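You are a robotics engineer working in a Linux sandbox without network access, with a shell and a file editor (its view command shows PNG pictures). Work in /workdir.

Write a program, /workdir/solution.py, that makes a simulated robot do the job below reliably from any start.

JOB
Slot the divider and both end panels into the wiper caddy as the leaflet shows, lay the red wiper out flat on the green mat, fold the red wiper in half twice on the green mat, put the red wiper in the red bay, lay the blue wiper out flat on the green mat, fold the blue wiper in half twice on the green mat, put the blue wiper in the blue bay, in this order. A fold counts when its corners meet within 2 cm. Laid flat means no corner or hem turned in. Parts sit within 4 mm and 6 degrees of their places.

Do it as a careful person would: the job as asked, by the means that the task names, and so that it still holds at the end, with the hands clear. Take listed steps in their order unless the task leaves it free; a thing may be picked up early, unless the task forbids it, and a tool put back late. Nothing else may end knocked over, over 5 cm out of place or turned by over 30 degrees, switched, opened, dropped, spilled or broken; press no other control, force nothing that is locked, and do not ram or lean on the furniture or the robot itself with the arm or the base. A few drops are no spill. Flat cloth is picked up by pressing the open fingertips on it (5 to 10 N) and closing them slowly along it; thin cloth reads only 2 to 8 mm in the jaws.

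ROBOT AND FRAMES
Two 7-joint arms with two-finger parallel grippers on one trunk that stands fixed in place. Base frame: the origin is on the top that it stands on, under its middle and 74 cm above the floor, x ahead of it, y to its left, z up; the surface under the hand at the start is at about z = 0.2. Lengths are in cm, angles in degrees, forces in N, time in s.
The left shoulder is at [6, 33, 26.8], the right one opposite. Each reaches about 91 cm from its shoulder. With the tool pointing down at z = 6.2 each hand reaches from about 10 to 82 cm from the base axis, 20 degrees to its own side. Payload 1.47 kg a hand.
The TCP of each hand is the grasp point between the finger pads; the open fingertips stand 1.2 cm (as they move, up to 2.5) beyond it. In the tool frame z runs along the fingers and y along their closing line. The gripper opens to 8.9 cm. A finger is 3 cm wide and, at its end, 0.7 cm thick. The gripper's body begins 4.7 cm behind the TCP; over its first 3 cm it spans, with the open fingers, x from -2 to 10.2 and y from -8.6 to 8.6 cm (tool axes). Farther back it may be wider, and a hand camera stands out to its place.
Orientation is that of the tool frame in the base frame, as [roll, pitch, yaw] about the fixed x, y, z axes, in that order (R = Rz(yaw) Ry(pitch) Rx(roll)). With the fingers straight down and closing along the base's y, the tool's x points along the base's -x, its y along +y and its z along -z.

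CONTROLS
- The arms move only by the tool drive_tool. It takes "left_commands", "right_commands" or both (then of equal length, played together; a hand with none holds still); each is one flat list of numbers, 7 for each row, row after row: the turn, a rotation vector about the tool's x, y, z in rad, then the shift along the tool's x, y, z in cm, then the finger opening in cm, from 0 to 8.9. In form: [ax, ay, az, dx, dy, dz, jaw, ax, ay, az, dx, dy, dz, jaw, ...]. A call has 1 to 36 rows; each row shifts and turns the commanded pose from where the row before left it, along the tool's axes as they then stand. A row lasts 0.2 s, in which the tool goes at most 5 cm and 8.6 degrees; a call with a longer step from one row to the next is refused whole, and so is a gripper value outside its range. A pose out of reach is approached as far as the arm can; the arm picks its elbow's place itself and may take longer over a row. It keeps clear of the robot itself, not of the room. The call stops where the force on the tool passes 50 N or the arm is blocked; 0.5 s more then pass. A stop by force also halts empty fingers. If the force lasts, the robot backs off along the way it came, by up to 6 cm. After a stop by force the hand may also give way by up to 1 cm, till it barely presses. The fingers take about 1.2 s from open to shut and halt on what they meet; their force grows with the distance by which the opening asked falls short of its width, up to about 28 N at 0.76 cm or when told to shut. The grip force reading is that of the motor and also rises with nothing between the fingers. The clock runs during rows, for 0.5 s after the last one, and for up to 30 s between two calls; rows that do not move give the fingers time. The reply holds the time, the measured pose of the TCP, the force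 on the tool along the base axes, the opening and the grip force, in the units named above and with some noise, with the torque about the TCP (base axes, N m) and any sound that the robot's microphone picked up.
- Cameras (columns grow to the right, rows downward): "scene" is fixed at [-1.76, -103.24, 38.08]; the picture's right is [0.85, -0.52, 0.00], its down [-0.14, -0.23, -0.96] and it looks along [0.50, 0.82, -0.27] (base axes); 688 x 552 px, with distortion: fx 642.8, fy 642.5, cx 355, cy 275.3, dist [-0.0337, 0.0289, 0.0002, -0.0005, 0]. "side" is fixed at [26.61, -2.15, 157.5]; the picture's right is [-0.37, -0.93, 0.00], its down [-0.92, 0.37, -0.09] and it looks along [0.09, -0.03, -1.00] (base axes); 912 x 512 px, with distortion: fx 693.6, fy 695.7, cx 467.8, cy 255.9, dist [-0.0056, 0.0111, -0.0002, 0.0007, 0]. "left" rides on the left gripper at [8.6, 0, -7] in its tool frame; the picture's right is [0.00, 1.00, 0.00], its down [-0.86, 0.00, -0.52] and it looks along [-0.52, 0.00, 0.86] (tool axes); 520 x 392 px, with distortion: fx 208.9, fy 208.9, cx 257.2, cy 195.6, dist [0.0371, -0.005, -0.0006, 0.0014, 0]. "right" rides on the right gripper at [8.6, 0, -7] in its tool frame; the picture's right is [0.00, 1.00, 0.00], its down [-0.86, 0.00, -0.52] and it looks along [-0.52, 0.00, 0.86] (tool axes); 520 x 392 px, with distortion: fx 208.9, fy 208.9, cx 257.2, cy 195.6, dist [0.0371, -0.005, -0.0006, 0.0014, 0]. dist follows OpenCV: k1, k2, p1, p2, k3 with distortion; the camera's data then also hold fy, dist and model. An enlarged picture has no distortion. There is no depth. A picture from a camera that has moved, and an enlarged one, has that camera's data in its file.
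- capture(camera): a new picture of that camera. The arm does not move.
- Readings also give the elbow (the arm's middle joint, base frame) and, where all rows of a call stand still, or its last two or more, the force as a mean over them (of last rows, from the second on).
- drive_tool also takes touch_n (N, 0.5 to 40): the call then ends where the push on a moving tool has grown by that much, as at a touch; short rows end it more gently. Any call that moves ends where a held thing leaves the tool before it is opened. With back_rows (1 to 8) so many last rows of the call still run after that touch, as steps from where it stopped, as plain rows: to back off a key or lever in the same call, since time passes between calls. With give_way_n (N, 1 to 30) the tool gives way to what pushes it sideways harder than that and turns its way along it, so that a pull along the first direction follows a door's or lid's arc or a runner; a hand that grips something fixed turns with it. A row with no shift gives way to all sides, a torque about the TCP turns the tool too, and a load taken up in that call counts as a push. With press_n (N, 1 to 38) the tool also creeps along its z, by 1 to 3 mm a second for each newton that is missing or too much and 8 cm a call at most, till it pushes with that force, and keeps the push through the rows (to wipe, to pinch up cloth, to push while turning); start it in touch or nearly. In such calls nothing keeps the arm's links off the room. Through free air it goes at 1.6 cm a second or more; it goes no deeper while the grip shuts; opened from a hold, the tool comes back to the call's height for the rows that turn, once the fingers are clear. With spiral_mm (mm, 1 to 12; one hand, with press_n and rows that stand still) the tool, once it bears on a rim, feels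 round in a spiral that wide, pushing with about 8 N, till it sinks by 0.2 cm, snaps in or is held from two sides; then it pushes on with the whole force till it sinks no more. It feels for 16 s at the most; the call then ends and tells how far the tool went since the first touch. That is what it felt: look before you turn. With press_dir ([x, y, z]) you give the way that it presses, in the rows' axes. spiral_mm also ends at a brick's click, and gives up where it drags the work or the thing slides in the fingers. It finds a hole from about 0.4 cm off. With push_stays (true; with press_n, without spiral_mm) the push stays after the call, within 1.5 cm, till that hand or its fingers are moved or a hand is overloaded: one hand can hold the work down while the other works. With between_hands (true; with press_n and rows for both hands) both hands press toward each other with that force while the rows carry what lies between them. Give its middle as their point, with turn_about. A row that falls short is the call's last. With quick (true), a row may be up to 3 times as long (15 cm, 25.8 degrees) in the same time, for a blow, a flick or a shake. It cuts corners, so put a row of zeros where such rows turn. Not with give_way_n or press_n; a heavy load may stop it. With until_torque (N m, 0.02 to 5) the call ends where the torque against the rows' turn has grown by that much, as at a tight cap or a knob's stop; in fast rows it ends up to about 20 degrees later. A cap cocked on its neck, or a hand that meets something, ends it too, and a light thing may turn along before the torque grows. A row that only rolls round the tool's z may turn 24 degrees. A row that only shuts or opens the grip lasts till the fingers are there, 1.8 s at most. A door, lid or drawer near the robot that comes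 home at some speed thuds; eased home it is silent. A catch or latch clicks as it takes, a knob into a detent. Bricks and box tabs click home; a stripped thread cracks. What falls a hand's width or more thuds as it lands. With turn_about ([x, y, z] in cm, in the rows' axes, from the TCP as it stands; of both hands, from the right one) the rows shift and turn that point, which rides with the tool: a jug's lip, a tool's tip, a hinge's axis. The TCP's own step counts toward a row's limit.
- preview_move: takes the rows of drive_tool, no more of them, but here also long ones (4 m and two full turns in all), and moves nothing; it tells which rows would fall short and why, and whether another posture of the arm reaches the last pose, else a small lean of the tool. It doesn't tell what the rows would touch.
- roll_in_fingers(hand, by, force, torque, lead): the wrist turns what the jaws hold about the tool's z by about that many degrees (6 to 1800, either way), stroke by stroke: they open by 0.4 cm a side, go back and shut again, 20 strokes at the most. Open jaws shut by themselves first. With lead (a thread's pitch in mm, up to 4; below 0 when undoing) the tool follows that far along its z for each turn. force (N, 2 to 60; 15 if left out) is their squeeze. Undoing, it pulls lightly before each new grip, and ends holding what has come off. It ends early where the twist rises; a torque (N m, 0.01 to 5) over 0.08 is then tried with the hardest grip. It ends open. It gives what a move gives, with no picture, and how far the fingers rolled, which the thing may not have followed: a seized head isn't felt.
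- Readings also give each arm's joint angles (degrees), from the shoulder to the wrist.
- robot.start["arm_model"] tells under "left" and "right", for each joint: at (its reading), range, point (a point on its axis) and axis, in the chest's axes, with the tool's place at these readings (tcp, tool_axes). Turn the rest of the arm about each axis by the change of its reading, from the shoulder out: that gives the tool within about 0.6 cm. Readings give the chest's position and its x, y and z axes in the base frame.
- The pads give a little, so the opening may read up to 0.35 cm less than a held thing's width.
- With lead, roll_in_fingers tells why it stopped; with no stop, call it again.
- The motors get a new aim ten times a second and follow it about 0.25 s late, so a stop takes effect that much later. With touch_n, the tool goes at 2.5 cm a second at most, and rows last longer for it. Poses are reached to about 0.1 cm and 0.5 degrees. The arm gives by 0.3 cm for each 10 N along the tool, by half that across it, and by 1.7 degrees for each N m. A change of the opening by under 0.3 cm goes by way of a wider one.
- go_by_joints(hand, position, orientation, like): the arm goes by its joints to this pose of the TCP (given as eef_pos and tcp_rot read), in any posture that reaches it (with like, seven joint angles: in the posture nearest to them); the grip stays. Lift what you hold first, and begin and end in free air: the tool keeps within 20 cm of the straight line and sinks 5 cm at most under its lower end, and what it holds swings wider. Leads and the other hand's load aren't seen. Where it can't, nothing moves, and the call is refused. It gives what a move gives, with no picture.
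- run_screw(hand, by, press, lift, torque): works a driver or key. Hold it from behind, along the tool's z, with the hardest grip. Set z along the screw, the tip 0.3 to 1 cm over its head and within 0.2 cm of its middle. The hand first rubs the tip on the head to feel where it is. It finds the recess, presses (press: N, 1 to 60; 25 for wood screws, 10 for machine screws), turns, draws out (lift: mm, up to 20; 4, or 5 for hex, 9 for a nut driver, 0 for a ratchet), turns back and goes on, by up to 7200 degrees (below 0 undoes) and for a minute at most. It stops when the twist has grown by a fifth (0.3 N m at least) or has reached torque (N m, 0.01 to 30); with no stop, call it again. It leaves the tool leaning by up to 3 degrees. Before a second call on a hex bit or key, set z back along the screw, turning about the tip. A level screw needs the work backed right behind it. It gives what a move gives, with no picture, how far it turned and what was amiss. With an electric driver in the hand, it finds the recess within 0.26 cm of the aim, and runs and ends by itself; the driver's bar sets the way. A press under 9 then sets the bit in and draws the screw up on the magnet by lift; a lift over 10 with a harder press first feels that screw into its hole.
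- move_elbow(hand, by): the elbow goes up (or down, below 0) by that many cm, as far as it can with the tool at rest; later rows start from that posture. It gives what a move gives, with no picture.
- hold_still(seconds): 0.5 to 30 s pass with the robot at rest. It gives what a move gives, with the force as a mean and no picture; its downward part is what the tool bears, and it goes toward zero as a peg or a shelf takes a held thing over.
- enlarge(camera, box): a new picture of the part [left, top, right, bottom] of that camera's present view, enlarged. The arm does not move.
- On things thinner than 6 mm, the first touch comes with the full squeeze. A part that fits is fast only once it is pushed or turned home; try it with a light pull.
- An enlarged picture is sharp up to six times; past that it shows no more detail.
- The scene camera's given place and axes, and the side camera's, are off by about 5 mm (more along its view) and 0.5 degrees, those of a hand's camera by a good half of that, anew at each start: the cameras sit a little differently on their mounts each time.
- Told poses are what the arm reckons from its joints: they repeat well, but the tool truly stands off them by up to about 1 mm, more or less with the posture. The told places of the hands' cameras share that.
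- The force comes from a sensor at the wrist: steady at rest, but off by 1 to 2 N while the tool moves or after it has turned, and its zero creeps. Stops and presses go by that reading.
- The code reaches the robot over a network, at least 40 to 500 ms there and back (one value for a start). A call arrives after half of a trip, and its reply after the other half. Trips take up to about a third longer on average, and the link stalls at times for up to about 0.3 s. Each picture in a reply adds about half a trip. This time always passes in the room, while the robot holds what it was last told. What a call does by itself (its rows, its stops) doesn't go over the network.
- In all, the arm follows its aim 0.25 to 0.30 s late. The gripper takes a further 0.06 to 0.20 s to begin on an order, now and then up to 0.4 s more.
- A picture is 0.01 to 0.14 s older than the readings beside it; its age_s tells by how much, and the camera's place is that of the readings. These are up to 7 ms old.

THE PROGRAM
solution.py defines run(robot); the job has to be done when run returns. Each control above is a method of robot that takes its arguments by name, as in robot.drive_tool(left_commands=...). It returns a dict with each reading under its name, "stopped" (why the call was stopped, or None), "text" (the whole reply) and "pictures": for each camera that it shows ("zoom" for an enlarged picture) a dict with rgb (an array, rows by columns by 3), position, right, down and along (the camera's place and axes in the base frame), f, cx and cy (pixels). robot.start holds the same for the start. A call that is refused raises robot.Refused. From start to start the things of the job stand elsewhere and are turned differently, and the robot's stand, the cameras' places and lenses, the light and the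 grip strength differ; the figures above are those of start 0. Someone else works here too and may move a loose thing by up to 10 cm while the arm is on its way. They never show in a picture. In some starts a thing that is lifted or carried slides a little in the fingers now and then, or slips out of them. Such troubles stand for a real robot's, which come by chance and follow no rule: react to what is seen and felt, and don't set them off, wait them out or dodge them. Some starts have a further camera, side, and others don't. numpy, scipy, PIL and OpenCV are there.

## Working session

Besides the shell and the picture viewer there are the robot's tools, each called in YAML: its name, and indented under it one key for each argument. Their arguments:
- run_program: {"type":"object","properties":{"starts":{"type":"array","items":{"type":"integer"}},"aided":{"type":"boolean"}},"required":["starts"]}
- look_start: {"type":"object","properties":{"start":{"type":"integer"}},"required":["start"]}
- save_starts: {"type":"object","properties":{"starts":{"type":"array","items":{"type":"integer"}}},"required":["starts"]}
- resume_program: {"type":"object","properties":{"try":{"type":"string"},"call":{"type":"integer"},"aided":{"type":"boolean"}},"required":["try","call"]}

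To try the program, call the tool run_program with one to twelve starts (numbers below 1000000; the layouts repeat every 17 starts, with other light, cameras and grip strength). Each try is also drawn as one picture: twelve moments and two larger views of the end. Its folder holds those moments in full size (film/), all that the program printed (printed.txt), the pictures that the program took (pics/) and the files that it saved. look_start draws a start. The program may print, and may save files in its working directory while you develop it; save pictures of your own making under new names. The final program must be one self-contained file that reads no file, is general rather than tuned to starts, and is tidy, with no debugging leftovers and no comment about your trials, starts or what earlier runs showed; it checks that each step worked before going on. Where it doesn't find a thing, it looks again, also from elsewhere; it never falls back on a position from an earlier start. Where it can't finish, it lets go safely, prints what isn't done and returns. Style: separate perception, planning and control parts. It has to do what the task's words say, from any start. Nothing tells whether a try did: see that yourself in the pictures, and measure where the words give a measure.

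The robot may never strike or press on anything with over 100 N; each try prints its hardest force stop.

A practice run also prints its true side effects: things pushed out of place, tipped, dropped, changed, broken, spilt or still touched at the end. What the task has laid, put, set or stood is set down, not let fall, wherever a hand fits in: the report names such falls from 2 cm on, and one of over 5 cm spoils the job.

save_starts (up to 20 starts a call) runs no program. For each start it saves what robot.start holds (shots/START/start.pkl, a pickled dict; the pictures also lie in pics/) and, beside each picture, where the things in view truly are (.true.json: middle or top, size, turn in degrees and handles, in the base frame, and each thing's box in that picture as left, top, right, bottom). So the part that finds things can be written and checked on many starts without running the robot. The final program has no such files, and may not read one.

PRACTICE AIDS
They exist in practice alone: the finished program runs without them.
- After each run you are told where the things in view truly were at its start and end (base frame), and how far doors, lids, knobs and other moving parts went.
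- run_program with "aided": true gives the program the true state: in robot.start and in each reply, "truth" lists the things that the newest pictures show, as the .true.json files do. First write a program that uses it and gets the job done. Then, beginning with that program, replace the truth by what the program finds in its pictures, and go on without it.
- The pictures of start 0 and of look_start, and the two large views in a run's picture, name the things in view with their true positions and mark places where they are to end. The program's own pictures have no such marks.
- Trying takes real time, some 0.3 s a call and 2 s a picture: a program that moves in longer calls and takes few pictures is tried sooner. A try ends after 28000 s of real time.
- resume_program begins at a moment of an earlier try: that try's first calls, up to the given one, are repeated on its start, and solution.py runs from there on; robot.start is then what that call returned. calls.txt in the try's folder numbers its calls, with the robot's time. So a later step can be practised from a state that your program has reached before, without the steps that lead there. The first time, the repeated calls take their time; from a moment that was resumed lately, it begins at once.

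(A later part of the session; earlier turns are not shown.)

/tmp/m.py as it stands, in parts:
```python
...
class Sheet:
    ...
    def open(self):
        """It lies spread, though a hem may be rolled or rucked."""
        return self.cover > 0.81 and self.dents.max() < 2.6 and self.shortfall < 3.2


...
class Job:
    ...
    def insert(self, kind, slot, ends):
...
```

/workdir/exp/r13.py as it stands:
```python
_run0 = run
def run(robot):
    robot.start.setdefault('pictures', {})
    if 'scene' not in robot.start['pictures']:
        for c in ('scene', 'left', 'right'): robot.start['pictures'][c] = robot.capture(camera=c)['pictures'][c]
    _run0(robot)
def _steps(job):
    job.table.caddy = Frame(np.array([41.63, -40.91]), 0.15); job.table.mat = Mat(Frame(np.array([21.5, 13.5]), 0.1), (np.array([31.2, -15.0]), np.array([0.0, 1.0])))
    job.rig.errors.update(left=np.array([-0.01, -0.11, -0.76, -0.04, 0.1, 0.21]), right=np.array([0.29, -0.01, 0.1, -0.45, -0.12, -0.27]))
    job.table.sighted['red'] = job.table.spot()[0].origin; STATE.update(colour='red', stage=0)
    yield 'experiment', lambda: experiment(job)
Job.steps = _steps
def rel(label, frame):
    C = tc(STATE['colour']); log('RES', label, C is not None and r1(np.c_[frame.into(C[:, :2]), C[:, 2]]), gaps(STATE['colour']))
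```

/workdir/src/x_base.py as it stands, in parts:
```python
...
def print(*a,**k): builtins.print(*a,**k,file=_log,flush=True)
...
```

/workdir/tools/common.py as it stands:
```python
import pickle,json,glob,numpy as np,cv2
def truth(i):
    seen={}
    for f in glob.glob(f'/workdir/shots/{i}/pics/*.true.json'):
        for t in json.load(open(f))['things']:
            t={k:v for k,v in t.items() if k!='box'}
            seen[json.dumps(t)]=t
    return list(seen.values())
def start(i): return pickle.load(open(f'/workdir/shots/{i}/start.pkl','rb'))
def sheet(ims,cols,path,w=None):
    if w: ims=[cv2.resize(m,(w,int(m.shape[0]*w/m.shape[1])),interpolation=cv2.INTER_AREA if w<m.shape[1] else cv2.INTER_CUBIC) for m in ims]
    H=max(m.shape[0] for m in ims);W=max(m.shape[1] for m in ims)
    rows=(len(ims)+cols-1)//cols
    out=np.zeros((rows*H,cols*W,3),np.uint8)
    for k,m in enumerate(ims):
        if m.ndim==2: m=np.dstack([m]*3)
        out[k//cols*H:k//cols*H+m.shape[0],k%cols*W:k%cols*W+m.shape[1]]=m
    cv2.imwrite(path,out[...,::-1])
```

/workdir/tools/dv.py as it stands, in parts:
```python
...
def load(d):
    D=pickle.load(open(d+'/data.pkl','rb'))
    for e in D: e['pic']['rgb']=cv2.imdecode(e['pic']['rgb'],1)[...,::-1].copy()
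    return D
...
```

View /workdir/v/a.png

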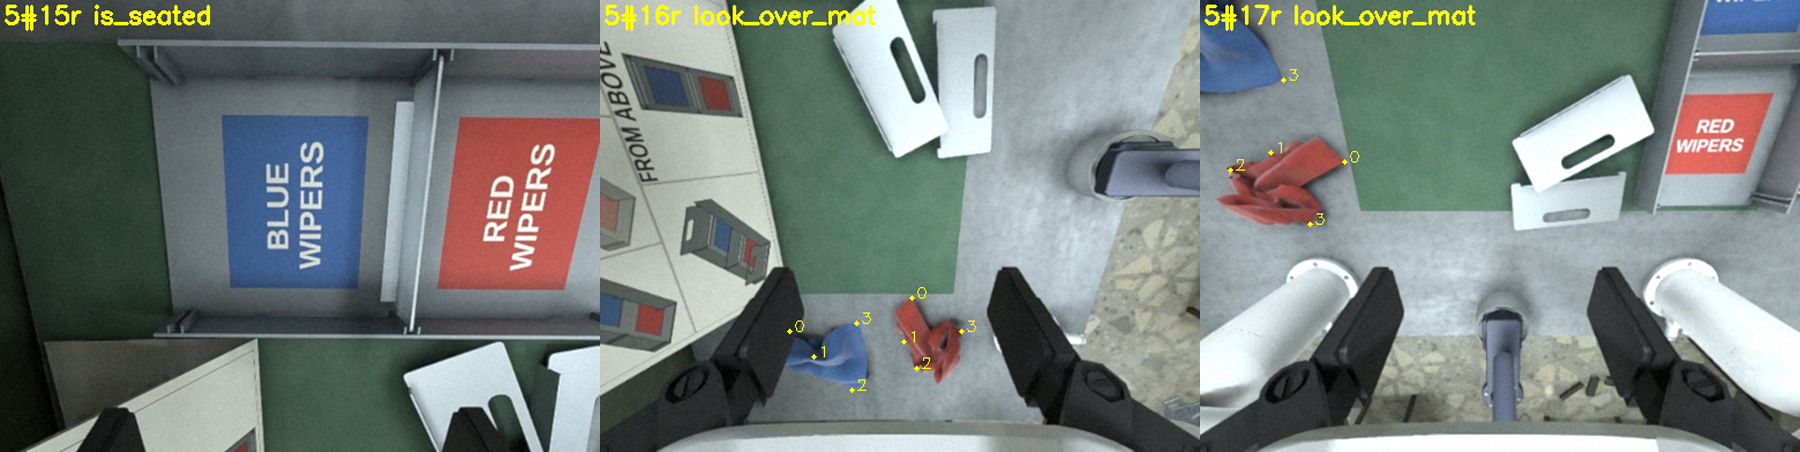

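```bash
cd /workdir; grep -n "" runs/031_start6/log.txt | sed -n '22,62p' | cut -c1-200; python - <<'EOF'
import pickle,numpy as np
C=pickle.load(open('runs/031_start6/calls.pkl','rb'))
k=[i for i,c in enumerate(C) if c[2]['stopped'] and 'other arm' in c[2]['stopped']]
for i in range(k[0]-2,k[0]+3):
    r=C[i][2]; print(r['t'],r['stopped'] and r['stopped'][:80],[(np.round(r[h+'_eef_pos']).tolist(),np.round(r[h+'_tcp_rot']).tolist(),np.round(r[h+'_elbow']).tolist()) for h in('left','right')])
EOF
```

```text
22: 107.7   look_over_mat [16.4, 43.8] -0.0 room 15.1 spot [31.4, 20.9] [('end panel', 0.71, [39.5, 19.5]), ('end panel', 0.6, [9.5, 13.6]), ('end panel', 0.57, [26.6, 11.5]), ('end panel', 0.36, [43.
23: 110.3       joints r [68.0, -7.8, 6.3, 107.1, 0.9, 80.5, -18.6] 2.6s
24: 116.0       joints r [67.9, -7.6, 4.0, 106.8, 0.5, 80.7, 82.8] 2.7s
25: 118.7       preview: right hand would fall short: row 2 (row 2: the arm would meet the other arm; short by 0.6 cm and 1.0 degrees; no clear p
26: 119.6       joints r [73.3, -7.7, -1.1, 107.0, 0.0, 80.5, -110.8] 4.6s
27: 126.6   look_over_mat [16.2, 43.8] 0.3 room 15.1 spot [31.3, 21.0] [('divider', 0.69, [26.4, 11.4]), ('end panel', 0.68, [39.3, 19.5]), ('end panel', 0.6, [9.3, 13.6]), ('divider', 0.3, [-2.8, 0.6
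28: 126.6   plan_transfer right (180, 0, 0.0) pick [26.4, 11.4, 4.7, -61.5] place [36.5, -10.9, 4.1, -90.0]
29: 132.0   inspect #14 right 0.63 err [-0.05, -0.08] -0.3 yaw -61
30: 154.4   slot_panel True 0.0
31: 159.6   is_seated #15 True score 0.62 off [-0.05, -0.0] -0.2 caddy [36.53, -10.88] -0.0 TRUE ([36.5, -11.0, 3.0], -90.0) ([36.5, -10.9, 3.1], -90.0, 0)
32: 159.6 > insert end panel 17.8
33: 159.6   plan_transfer right (0, 12, 0.0) pick [39.3, 19.5, 6.7, -97.6] place [54.3, -10.9, 6.1, -90.0]
34: 163.1   inspect #16 right 0.66 err [-0.02, -0.13] -0.4 yaw -98
35: 186.6   slot_panel True -0.12
36: 193.4   is_seated #17 True score 0.58 off [0.05, 0.07] 0.2 caddy [36.53, -10.94] -0.0 TRUE ([36.5, -11.0, 3.0], -90.0) ([54.4, -10.9, 4.9], -90.0, 0)
37: 193.4 > insert end panel -17.8
38: 195.0       joints r [19.9, -10.8, 1.1, 110.1, 0.1, 80.8, 84.9] 3.7s
39: 198.7       preview: right hand would fall short: row 5, 6 (row 5: the arm would meet the other arm; short by 2.0 cm and 0.0 degrees; another
40: 198.7       preview: right hand would fall short: row 5, 6 (row 5: the arm would meet the other arm; short by 2.0 cm and 0.0 degrees; another
41: 199.7       joints r [27.9, -11.2, -6.2, 110.5, -1.1, 80.5, -93.9] 4.3s
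42: 204.0       preview: right hand would fall short: row 5 (row 5: the arm would meet the other arm; short by 2.0 cm and 0.0 degrees; another po
43: 204.0       preview: right hand would fall short: row 5 (row 5: the arm would meet the other arm; short by 2.0 cm and 0.0 degrees; another po
44: 205.2       joints r [16.5, -10.9, 4.2, 110.2, 0.8, 80.8, 84.3] 4.3s
45: 209.5       preview: right hand would fall short: row 2, 5, 6 (row 2: the arm would meet the other arm; short by 1.1 cm and 1.0 degrees; anot
46: 209.5       preview: right hand would fall short: row 2, 5, 6 (row 2: the arm would meet the other arm; short by 1.1 cm and 1.0 degrees; anot
47: 209.5       preview: right hand would fall short: row 5 (row 5: the arm would meet the other arm; short by 0.7 cm and 0.0 degrees; another po
48: 209.5       preview: right hand would fall short: row 5 (row 5: the arm would meet the other arm; short by 0.7 cm and 0.0 degrees; another po
49: 210.7       joints r [29.4, -11.2, -7.5, 110.4, -1.4, 80.5, -93.9] 4.2s
50: 214.9       preview: right hand would fall short: row 5 (row 5: the arm would meet the other arm; short by 0.7 cm and 0.0 degrees; another po
51: 214.9       preview: right hand would fall short: row 5 (row 5: the arm would meet the other arm; short by 0.7 cm and 0.0 degrees; another po
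52: 214.9       preview: right hand would fall short: row 2, 5, 6 (row 2: the arm would meet the other arm; short by 1.1 cm and 1.0 degrees; anot
53: 214.9       preview: right hand would fall short: row 2, 5, 6 (row 2: the arm would meet the other arm; short by 1.1 cm and 1.0 degrees; anot
54: 216.1       joints r [17.9, -10.8, 2.8, 110.0, 0.5, 80.9, 84.7] 4.3s
55: 220.4       preview: right hand would fall short: row 5 (row 5: the arm would meet the other arm; short by 2.0 cm and 0.0 degrees; another po
56: 220.4       preview: right hand would fall short: row 5 (row 5: the arm would meet the other arm; short by 2.0 cm and 0.0 degrees; another po
57: 224.1       joints l [-30.8, -28.2, -6.2, 125.0, -2.8, 83.0, -95.8] 3.7s
58: 227.8       preview: left hand would fall short: row 4 (row 4: the arm would meet the robot's body; short by 5.8 cm and 0.0 degrees; another 
59: 227.8       preview: left hand would fall short: row 4 (row 4: the arm would meet the robot's body; short by 5.8 cm and 0.0 degrees; another 
60: 228.7       joints l [-45.2, -28.1, 4.8, 124.9, 2.1, 83.2, 78.9] 4.3s
61: 233.0       preview: left hand would fall short: row 3 (row 3: the arm would meet the robot's body; short by 0.4 cm and 0.0 degrees; another 
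62: 233.0       preview: left hand would fall short: row 3 (row 3: the arm would meet the robot's body; short by 0.4 cm and 0.0 degrees; another Traceback (most recent call last):
  File "<stdin>", line 4, in <module>
IndexError: list index out of range
```

```bash
cd /workdir; grep -n "" runs/031_start6/log.txt | sed -n '62,100p' | grep -v joints| cut -c1-260 | head -24; python - <<'EOF'
import sys; sys.path.insert(0,'tools')
from common import *
for i in range(17):
    T=truth(i); c=[t for t in T if t['name']=='wiper caddy'][0]['centre']
    print(i,c[:2],[(t['name'][6],t['centre'][:2],int(t['yaw'])%180) for t in T if t['name'].startswith('caddy ')])
print([(i,[t['centre'][:2] for t in truth(i) if t['name'].startswith('caddy ')]) for i in (6,23)])
EOF
```

```text
62: 233.0       preview: left hand would fall short: row 3 (row 3: the arm would meet the robot's body; short by 0.4 cm and 0.0 degrees; another 
63: 233.0   plan_transfer right (180, -20, -0.8) pick [10.1, 13.6, 6.7, -179.0] place [18.7, -10.1, 6.1, -90.0]
64: 238.6   inspect #18 right 0.57 err [0.05, 0.11] -0.8 yaw -179
65: 238.6       ! right hand out of reach, approached as far as the arm can: row 2 (row 2: the arm would meet the other arm; short by 3.8 cm and 3.0 degrees)
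66: 239.8   TROUBLE in insert a pose was out of reach
67: 239.8 > let_go
68: 239.8       ! right hand out of reach, approached as far as the arm can: row 1 (row 1: the arm would meet the other arm; short by 3.8 cm and 3.0 degrees)
69: 240.7   TROUBLE in is_seated a pose was out of reach
70: 240.7 > let_go
71: 240.7       ! right hand out of reach, approached as far as the arm can: row 1 (row 1: the arm would meet the other arm; short by 3.8 cm and 3.0 degrees)
72: 241.5   TROUBLE in is_seated a pose was out of reach
73: 241.5 > let_go
74: 241.5       ! right hand out of reach, approached as far as the arm can: row 1 (row 1: the arm would meet the other arm; short by 3.8 cm and 3.0 degrees)
75: 242.3   TROUBLE in is_seated a pose was out of reach
76: 242.3 > let_go
77: 242.3 > let_go
78: 247.6 end; real 344
0 [41.5, -41.0] [('e', [24.2, -4.3], 39), ('d', [24.1, -22.2], 8), ('e', [41.3, -18.9], 69)]
1 [41.5, -6.0] [('e', [24.4, 17.2], 115), ('d', [33.5, 17.5], 90), ('e', [39.8, 21.9], 79)]
2 [41.5, -16.0] [('e', [22.1, 10.6], 39), ('d', [33.1, 14.1], 91), ('e', [42.9, 12.2], 126)]
3 [41.5, -36.0] [('e', [14.8, -17.3], 111), ('d', [32.6, -12.7], 72), ('e', [46.4, -9.1], 101)]
4 [36.5, -31.0] [('e', [33.7, 2.2], 85), ('d', [26.9, -6.1], 100), ('e', [41.9, -5.1], 95)]
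5 [41.5, -31.0] [('e', [28.5, -9.9], 96), ('d', [46.7, -6.4], 87), ('e', [38.1, -8.2], 117)]
6 [36.5, -11.0] [('e', [9.3, 13.3], 1), ('d', [26.6, 11.4], 118), ('e', [39.5, 19.4], 83)]
7 [36.5, -51.0] [('e', [21.6, -24.5], 93), ('d', [27.4, -26.2], 94), ('e', [38.3, -22.3], 77)]
8 [41.5, -36.0] [('e', [21.2, -15.0], 135), ('d', [33.1, -12.2], 89), ('e', [44.5, -19.1], 36)]
9 [36.5, -51.0] [('e', [17.9, -23.1], 100), ('d', [26.9, -29.4], 110), ('e', [40.8, -19.0], 63)]
10 [41.5, -46.0] [('e', [26.8, -19.4], 71), ('d', [36.5, -18.0], 92), ('e', [45.8, -22.2], 66)]
11 [41.5, -46.0] [('e', [20.3, -15.9], 120), ('d', [32.2, -20.9], 103), ('e', [40.6, -15.9], 100)]
12 [41.5, -26.0] [('e', [30.2, 3.1], 78), ('d', [10.2, -6.7], 75), ('e', [42.8, 2.0], 72)]
13 [41.5, -41.0] [('e', [15.7, -15.3], 111), ('d', [30.0, -14.8], 121), ('e', [43.6, -18.2], 122)]
14 [41.5, -46.0] [('e', [20.4, -16.2], 27), ('d', [34.5, -25.3], 81), ('e', [48.0, -15.7], 80)]
15 [41.5, -31.0] [('e', [21.7, -16.8], 12), ('d', [24.9, -3.0], 51), ('e', [42.9, -10.2], 36)]
16 [41.5, -36.0] [('e', [25.4, -15.9], 90), ('d', [38.7, -3.8], 102), ('e', [40.1, -21.2], 179)]
[(6, [[9.3, 13.3], [26.6, 11.4], [39.5, 19.4]]), (23, [[9.2, 13.3], [26.6, 11.4], [39.4, 19.4]])]
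```

```bash
cd /workdir; grep -h -B1 -A2 -i -E "! .*force" runs/031_*/log.txt runs/032_*/log.txt | cut -c1-190 | head -40; grep -h -c "empty_handed" runs/031_*/log.txt | paste -sd+ | bc; grep -h "empty_handed" runs/031_*/log.txt | grep -c MISS; python tools/seq.py 031 0 1 2 3 4 7 8 9 10 13 | cut -c1-700
```

```text
1086.0   choose_fold frame [22.7, -1.5] -0 {'left': (0.0, 147), 'right': (0.0, 133)}
1092.7       ! stopped in row 9 (right hand): the force on the tool passed its limit at 50 N (the readings are from after the stop); the commanded pose is now the measured one
1105.1   TROUBLE in fold_once stopped in row 9 (right hand): the force on the tool passed its limit at 50 N (the readings are from after the stop); the commanded pose is now the measured one
1105.1 > let_go
--
1126.2       joints l [48.0, -10.2, 6.4, 109.6, 1.2, 80.6, 128.5] 4.1s
1141.2       ! stopped in row 2 (right hand): the force on the tool passed its limit at 50 N (the readings are from after the stop); the commanded pose is now the measured one
1142.7   TROUBLE in empty_handed stopped in row 2 (right hand): the force on the tool passed its limit at 50 N (the readings are from after the stop); the commanded pose is now the measured 
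1142.7 > let_go
--
 647.8       ! stopped in row 6 (right hand): the held thing left the tool; the commanded pose is now the measured one
 649.6       ! stopped in row 8 (left hand): the force on the tool passed its limit at 62 N (the readings are from after the stop); the commanded pose is now the measured one
 651.8   TROUBLE in fold_again stopped in row 8 (left hand): the force on the tool passed its limit at 62 N (the readings are from after the stop); the commanded pose is now the measured one
 651.8 > let_go
--
 784.5       joints r [33.3, -30.4, 1.0, 126.7, 0.5, 83.8, 29.1] 2.9s
 795.1       ! stopped in row 5 (right hand): the force on the tool passed its limit at 50 N (the readings are from after the stop); the commanded pose is now the measured one
 798.5 > let_go
 813.6   see_wiper #52 r cover 0.393 fault 13.4 dent [2.4, 2.5, 1.1, 4.9] ruck [0.18, 1.0, 0.96, 0.11] size [7.8, 25.2] mat 1.00
--
 315.4       joints r [-44.3, -28.2, 4.1, 125.2, 1.9, 82.8, 79.2] 2.7s
 318.1       ! stopped in row 15 (right hand): the force on the tool passed its limit at 50 N (the readings are from after the stop); the commanded pose is now the measured one
 321.9   TROUBLE in lay_from_tip stopped in row 15 (right hand): the force on the tool passed its limit at 50 N (the readings are from after the stop); the commanded pose is now the measured
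 321.9 > let_go
--
 105.9   plan_transfer right (0, 0, 0.0) pick [26.6, -19.2, 6.7, -108.9] place [50.3, -66.0, 6.7, -108.9]
 117.0       ! stopped in row 18 (right hand): the force on the tool passed its limit at 50 N (the readings are from after the stop); the commanded pose is now the measured one
 121.4 clear stopped in row 18 (right hand): the force on the tool passed its limit at 50 N (the readings are from after the stop); the commanded pose is now the measured one
 121.4 > let_go
--
  94.2   plan_transfer right (180, 0, 0.0) pick [32.1, -20.8, 4.7, -257.4] place [50.6, -65.9, 4.7, -257.4]
 103.6       ! stopped in row 18 (right hand): the force on the tool passed its limit at 50 N (the readings are from after the stop); the commanded pose is now the measured one
 107.9 clear stopped in row 18 (right hand): the force on the tool passed its limit at 50 N (the readings are from after the stop); the commanded pose is now the measured one
 107.9 > let_go
--
  98.0   plan_transfer right (180, 0, 0.0) pick [10.4, -6.4, 4.7, -103.8] place [50.4, -45.9, 4.7, -103.8]
 108.1       ! stopped in row 20 (right hand): the force on the tool passed its limit at 54 N (the readings are from after the stop); the commanded pose is now the measured one
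 113.0 clear stopped in row 20 (right hand): the force on the tool passed its limit at 54 N (the readings are from after the stop); the commanded pose is now the measured one
 113.0 > let_go
--
11
== 0 
  [196 red long] 
    196| #17:.23 K #19:.45 D(3.3,1.1) #21:.38 H(6.3,2.4) #23:.50 H(2.5,9.3) #25:.58 K #27:.40 D(1.8,3.7) #29:.48 H(3.1,3.5) #32:.74 H(3.8,3.8) #34:.86/f2.9 S #36:.99/f1.7 S #38:1.0/f1.4 S #40:1.0/f1.0 S #42:.99/f1.2 F1 #46:.45 0.7 1.9<2.4> S #48:.44 0.5 4.1<3.0> !corners_of_fold_do_not_mee 
    731| #50:.44 H(7.8,8.1) #52:.55 H(3.3,4.8) #56:.43 H(3.3,3.2) #58:.19 K #60:.32 D(3.3,2.0) #62:.41 ? H(1.8,3.4) #64:.88/f3.3 H(3.7,3.1) #66:.85/f3.1 S #69:1.0/f0.8 F1 !(right_hand):_force_on_too 
    1110| #71:.95/f2.1 S #73:1.0/f0.7 F1 #77:.50 3.8 2.2<2.8> !corners_of_fold_do_not_mee 
    1194| #79:.50 H(8.3,8.7) END 1236
== 1 
  [287 red short] 
    287| #21:.30 K #23:.48 D(3.5,2.9) #25:.46 H(1.3,1.4) #28:.87/f2.7 s? s? H(3.2,3.6) #30:.88/f2.6 S #32:.99/f0.6 S #34:1.0/f0.4 F1 #38:.50 2.2 0.4<2.9> S #40:.50 0.8 0.6<0.9> S #42:.50 0.5 0.4<0.7> F2 #48:.27 1.5 1.3<5.3> s? S S #50:.26 0.5 0.8<4.7> s? S #52:.26 0.9 0.8<4.8> !corners_of_fold_do_not_mee 
    777| #54:.26 K #57:.24 K #60:.31 K #62:.39 D(2.4,7.2) #64:.36 ? H(0.9,2.9) #66:.96/f1.1 S #68:.98/f0.7 S #70:.99/f0.4 H(3.4,3.5) #72:.88/f2.6 !(left_hand):_arm_was_block #74:.99/f0.6 S #76:.99/f0.5 S #78:1.0/f0.5 F1 #82:.50 2.0 0.6<4.3> S #84:.47 0.6 0.3<2.9> F2 !hands_do_not_reach_end_of_ 
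    1234| #86:.47 H(10.4,6.5) #89:.59 H(3.0,2.9) #91:.45 ? K END 1402
== 2 
  [207 red long] 
    207| #18:.22 K #20:.44 D(3.4,2.9) #22:.39 H(2.7,3.2) #24:.87/f2.9 H(3.4,3.3) #26:.89/f2.4 !(left_hand):_arm_was_block #28:.99/f1.4 S #30:.99/f1.4 S #32:.99/f1.5 S #34:1.0/f0.7 S #36:.99/f0.9 F1 #40:.44 0.1 4.1<2.3> !corners_of_fold_do_not_mee 
    612| #42:.44 H(8.0,7.8) #45:.47 H(4.4,3.1) #47:.88/f2.6 S #49:.98/f1.1 S #51:1.0/f0.6 F1 #55:.46 0.1 1.3<2.3> S #57:.46 0.1 0.5<1.9> F2 #63:.24 3.6 2.5<3.7> !corners_of_fold_do_not_mee 
    874| #65:.24 K #68:.22 K #71:.39 D(8.3,2.2) #73:.33 ? H(2.4,1.4) #76:.43 H(3.9,3.1) #78:.46 H(2.7,2.5) #80:.90/f2.9 S #82:.94/f2.7 S #84:.94/f1.4 S #86:.98/f1.0 F1 !hands_do_not_reach_end_of_ 
    1259| #88:.98/f1.2 s? s? s? s? H(3.3,3.4) #90:.95/f0.9 S #92:.96/f0.9 S END 1345
== 3 
  [207 red short] 
    207| #20:.22 K #24:.35 D(3.1,1.8) #26:.36 ? H(3.4,2.3) #28:.82/f3.8 H(3.6,3.4) #30:.87/f2.9 S #33:1.0/f1.1 S #35:1.0/f1.4 S #37:.99/f1.4 S #39:1.0/f1.5 H(3.6,3.1) #41:.88/f2.4 S #44:1.0/f0.4 F1 #48:.49 1.6 0.4<1.6> S #50:.50 0.6 0.4<1.0> F2 !(left_hand):_force_on_tool 
    658| #52:.48 H(10.0,8.5) #55:.59 H(3.5,2.5) #57:.93/f2.0 S #59:1.0/f0.6 F1 #63:.50 2.2 0.6<3.8> S #65:.47 1.1 0.3<2.5> S #67:.48 1.3 0.2<3.5> F2 !lower_end_of_wiper_did_not 
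    937| #72:.21 K #75:.23 K #77:.31 D(1.8,3.7) #79:.66 H(1.4,3.3) !wiper_slipped_from_a_hand #81:.26 K #84:.31 K END 1252
== 4 
  [229 red long] 
    229| #17:.15 K #20:.31 D(3.2,3.1) #22:.37 H(7.2,3.2) #24:.34 H(2.4,6.1) #28:.49 H(1.9,2.7) #30:.81/f4.0 H(7.8,7.8) #32:.79 H(3.5,2.7) #34:.91/f2.4 S #36:.94/f1.6 !(left_hand):_arm_was_block #39:.98/f0.7 F1 #43:.49 0.3 0.7<1.4> F2 !lower_end_of_wiper_did_not 
    762| #48:.20 K #51:.25 D(1.8,0.9) #53:.42 H(1.6,1.8) #55:.53 H(3.0,2.1) #57:.67 H(1.9,2.3) #59:.70 H(3.4,5.7) #61:.64 ? K #63:.61 H(2.2,3.3) #65:.86/f3.1 S #67:.99/f1.5 S #69:1.0/f1.4 S #71:1.0/f1.4 S #73:1.0/f0.9 F1 !lower_end_of_wiper_did_not 
    1290| END 1294
== 7 
  [208 red short] 
    208| #17:.24 K #19:.41 D(3.2,2.4) #21:.42 H(2.5,4.2) #23:.37 K #25:.32 D(3.1,2.7) #27:.47 H(1.4,1.6) #29:.85/f3.3 H(2.9,4.5) #31:.85/f3.2 !(right_hand):_arm_was_bloc #33:.99/f0.8 F1 #37:.49 0.8 0.9<0.8> S #39:.49 0.4 0.9<0.8> S #41:.49 0.1 0.9<0.7> F2 #47:.26 1.7 1.9<3.7> s? S S #49:.25 1.7 0.5<3.3> s? S #51:.26 0.5 0.6<3.1> STOW #54:.26 BAY<2.7> 
  [845 blue long] 
    845| #58:.27 K #60:.48 D(4.4,5.0) #62:.37 ? H(5.5,4.1) #64:.42 K #67:.34 D(2.0,2.0) #69:.38 H(3.7,2.5) #71:.77 H(3.9,3.6) END 1344
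== 8 
  [288 red long] 
    288| #25:.16 K #28:.34 D(3.4,2.5) #30:.51 H(3.0,3.1) #32:.74 H(4.5,3.5) #34:.72 H(3.6,4.1) #36:.69 H(8.1,8.1) #38:.79 H(3.4,3.5) #40:.91/f1.9 S #42:.99/f0.5 F1 #46:.49 4.1 0.6<0.7> !corners_of_fold_do_not_mee 
    718| #48:.49 H(9.8,9.4) #51:.61 H(2.6,3.5) #53:.86/f2.9 S #55:.99/f0.3 F1 #59:.47 4.0 4.0<1.0> !corners_of_fold_do_not_mee 
    890| #61:.47 H(9.6,10.2) #64:.59 H(3.7,1.0) #66:.55 H(6.5,3.4) #68:.65 H(8.2,2.3) #72:.44 K #74:.48 D(1.6,3.3) #76:.45 H(3.6,2.9) !wiper_slipped_from_a_hand END 1243
== 9 
  [243 red short] 
    243| #18:.18 K #20:.40 D(3.4,3.3) #22:.38 ? H(3.9,3.2) #24:.64 H(2.0,3.5) #26:.90/f2.2 !(right_hand):_arm_was_bloc #28:.99/f0.7 F1 #32:.47 0.8 1.6<3.9> S #34:.45 0.8 0.3<2.4> S #36:.46 0.7 0.6<2.4> F2 #42:.26 1.3 1.5<5.0> s? S S #44:.26 0.9 1.1<4.3> s? S S #46:.26 1.1 0.4<4.0> !corners_of_fold_do_not_mee 
    727| #48:.26 K #50:.40 ? #52:.39 K #54:.42 D(2.7,7.1) #56:.43 ? H(3.7,1.0) #58:.84/f4.0 H(3.3,3.6) #60:.85/f3.2 !(right_hand):_arm_was_bloc #64:.97/f0.7 F1 #68:.49 0.9 4.1<1.3> !corners_of_fold_do_not_mee 
    1125| #70:.49 H(9.6,9.9) #73:.55 H(4.3,2.4) #76:.90/f3.0 !(right_hand):_arm_was_bloc #81:.98/f1.1 S #84:.97/f0.9 F1 #88:.45 0.5 1.3<2.0> S #90:.47 0.5 1.4<2.1> S #92:.47 1.1 0.7<2.6> F2 !lower_end_of_wiper_did_not 
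    1504| END 1509
== 10 
  [215 red long] 
    215| #17:.20 K #19:.27 D(3.1,4.9) #21:.33 ? H(2.9,3.2) #23:.73 H(3.7,2.9) #25:.84/f3.4 H(3.5,3.4) #27:.87/f2.7 S #29:1.0/f0.9 F1 #33:.50 2.4 0.4<2.7> S #35:.48 2.7 0.6<2.6> S #37:.47 2.7 0.3<3.9> !corners_of_fold_do_not_mee 
    545| #39:.47 H(10.5,8.2) #41:.60 H(2.9,2.7) #43:.95/f1.2 S #45:1.0/f0.3 F1 #49:.47 4.0 1.4<4.1> !corners_of_fold_do_not_mee 
    715| #51:.48 H(5.3,9.6) #53:.62 H(3.3,2.4) #55:.89/f2.3 S #57:1.0/f0.4 F1 #61:.51 1.3 0.4<1.4> S #63:.50 0.5 0.2<0.8> F2 !lower_end_of_wiper_did_not 
    961| #69:.22 K #72:.32 D(2.9,1.1) #74:.57 H(3.1,2.3) #78:.65 ? !(right_hand):_force_on_too #82:.66 H(3.8,3.2) #84:.87/f3.9 H(2.3,3.3) END 1256
== 13 
  [204 red short] 
    204| #20:.20 K #22:.33 D(8.3,4.0) !wiper_slipped_from_a_hand #25:.16 K #28:.20 D(3.3,3.0) #30:.24 H(1.4,2.4) #33:.45 H(3.2,3.3) #35:.66 H(3.5,3.6) #37:.87/f2.9 S #39:.99/f0.6 F1 #43:.49 1.3 0.7<1.2> S #45:.49 2.1 0.3<2.5> S #47:.50 0.8 0.2<1.0> F2 #53:.26 1.7 1.5<19.3> !corners_of_fold_do_not_mee 
    758| #55:.26 K #58:.20 K #61:.22 K #63:.42 D(2.5,2.2) #65:.38 H(3.8,1.6) #67:.41 H(3.3,1.2) #69:.35 ? K #71:.33 D(3.1,2.7) END 1119bash: bc: command not found
```

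```bash
cd /workdir; wc -l src/*.py exp/m5.py exp/m6.py exp/g1.py exp/r13.py; cat tools/mk.sh; cat src/a_head.py
```

```text
   140 src/a_head.py
   191 src/b_view.py
   190 src/c_things.py
   252 src/d_cloth.py
   622 src/e_plan.py
   288 src/f_rig.py
   423 src/g_job.py
   164 src/x_base.py
   130 src/z_dev.py
    56 exp/m5.py
    24 exp/m6.py
    25 exp/g1.py
    14 exp/r13.py
  2519 total
cd /workdir; cat src/[a-h]_*.py src/z_dev.py $(for e in "$@"; do echo exp/$e.py; done) > solution.py; cat src/[a-h]_*.py > /tmp/m.py; python -c "
import ast,sys; ast.parse(open('solution.py').read()); sys.path.insert(0,'/tmp'); import m; print('ok')"; date
"""Assemble the wiper caddy, then flatten, fold and stow the red and the blue wiper.

Parts: geometry, perception (pictures to places), planning (places to poses),
control (poses to motion) and the job that ties them together. Units: cm, degrees, N.
"""
import contextlib
import itertools
from dataclasses import dataclass, field, replace

import cv2
import numpy as np
from scipy import ndimage, optimize
from scipy.spatial.transform import Rotation

# ---------------------------------------------------------------- robot and work pieces

HANDS = ("left", "right")
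OTHER = {"left": "right", "right": "left"}
SIDE = {"left": 1, "right": -1}
SHOULDER = {"left": np.array([6.0, 33.0]), "right": np.array([6.0, -33.0])}
OPEN = 8.9
CAMERA_AT = np.array([8.6, 0.0, -7.0])
CAMERA_SLANT = 31.0

MAT_TOP = 0.2
CADDY_HALF = np.array([19.5, 9.3])
CADDY_FLOOR, CADDY_RIM = 0.6, 5.7
SLOT_PITCH = 17.8
BAY_AT = {"red": -8.9, "blue": 8.9}
LABEL_HALF = np.array([5.5, 6.5])
PANEL_HALF, FOOT_HALF = 8.9, np.array([7.5, 1.4])
PANEL_HEIGHT = {"divider": 5.0, "end panel": 8.5}
LEAFLET_SLOPE, LEAFLET_TOP, LEAFLET_SPAN = 0.58, 27.5, (-45.0, 2.5)
WIPER = 27.5


class Trouble(Exception):
    """A step did not work out; the caller may look again and retry."""


class Slipped(Trouble):
    """Something has left the fingers."""


# ---------------------------------------------------------------- geometry

DOWN = Rotation.from_euler("xyz", [180, 0, 180], degrees=True)


def norm(v):
    return np.linalg.norm(v, axis=-1)


def unit(v):
    return v / np.maximum(norm(v), 1e-9)[..., None]


def across(v):
    """The vector a quarter turn to the left of v."""
    return np.stack([-v[..., 1], v[..., 0]], -1)


def heading(v):
    return np.degrees(np.arctan2(v[..., 1], v[..., 0]))


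def along(angle):
    a = np.radians(angle)
    return np.stack([np.cos(a), np.sin(a)], -1)


def wrap(angle, period=360.0):
    return (angle + period / 2) % period - period / 2


def lift(xy, z):
    xy = np.asarray(xy, float)
    return np.concatenate([xy, np.broadcast_to(np.asarray(z, float), xy.shape[:-1])[..., None]], -1)


def fit_line(points):
    """A point on and the direction of the line through the points, outliers set aside."""
    dx, dy, x, y = cv2.fitLine(np.float32(points), cv2.DIST_HUBER, 0.05, 1e-3, 1e-3).ravel()
    return np.array([x, y], float), np.array([dx, dy], float)


def crossing(a, b):
    (p, d), (q, e) = a, b
    return p + d * ((q - p) @ across(e)) / (d @ across(e))


@dataclass
class Frame:
    """A place and a turn on the table."""
    origin: np.ndarray
    angle: float

    @property
    def axes(self):
        return np.array([along(self.angle), along(self.angle + 90)])

    def out(self, local):
        return self.origin + np.asarray(local, float) @ self.axes

    def into(self, points):
        return (np.asarray(points, float) - self.origin) @ self.axes.T


def pose(xy, z, yaw, jaw, tilt=(0.0, 0.0)):
    """[x, y, z, yaw, tilt x, tilt y, jaw]. At yaw 0 the camera is on the hand's -x side and
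    the jaws close along y; yaw is not wrapped, so that it tells how the wrist is wound."""
    return np.array([xy[0], xy[1], z, yaw, tilt[0], tilt[1], jaw], float)


def leaning(direction, angle):
    """The tilt that takes the wrist toward a direction."""
    return across(np.asarray(direction, float)) * angle


def attitude(p):
    return (Rotation.from_rotvec([p[4], p[5], 0], degrees=True)
            * Rotation.from_euler("z", p[3], degrees=True) * DOWN)


def pose_from(position, rotation, like):
    """The pose of a measured tool, with the winding and the jaw of a known pose."""
    finger = rotation.apply([0, 0, 1.0])
    axis = np.cross([0, 0, -1.0], finger)
    tilt = unit(axis) * np.degrees(np.arctan2(norm(axis), -finger[2]))
    x = (Rotation.from_rotvec(tilt, degrees=True).inv() * rotation * DOWN.inv()).apply([1.0, 0, 0])
    return pose(position, position[2], like[3] + wrap(heading(x) - like[3]), like[6], tilt)


def moved(p, xy=(0.0, 0.0), dz=0.0, z=None, jaw=None):
    q = p.copy()
    q[:2] += xy
    q[2] = q[2] + dz if z is None else z
    if jaw is not None:
        q[6] = jaw
    return q
```

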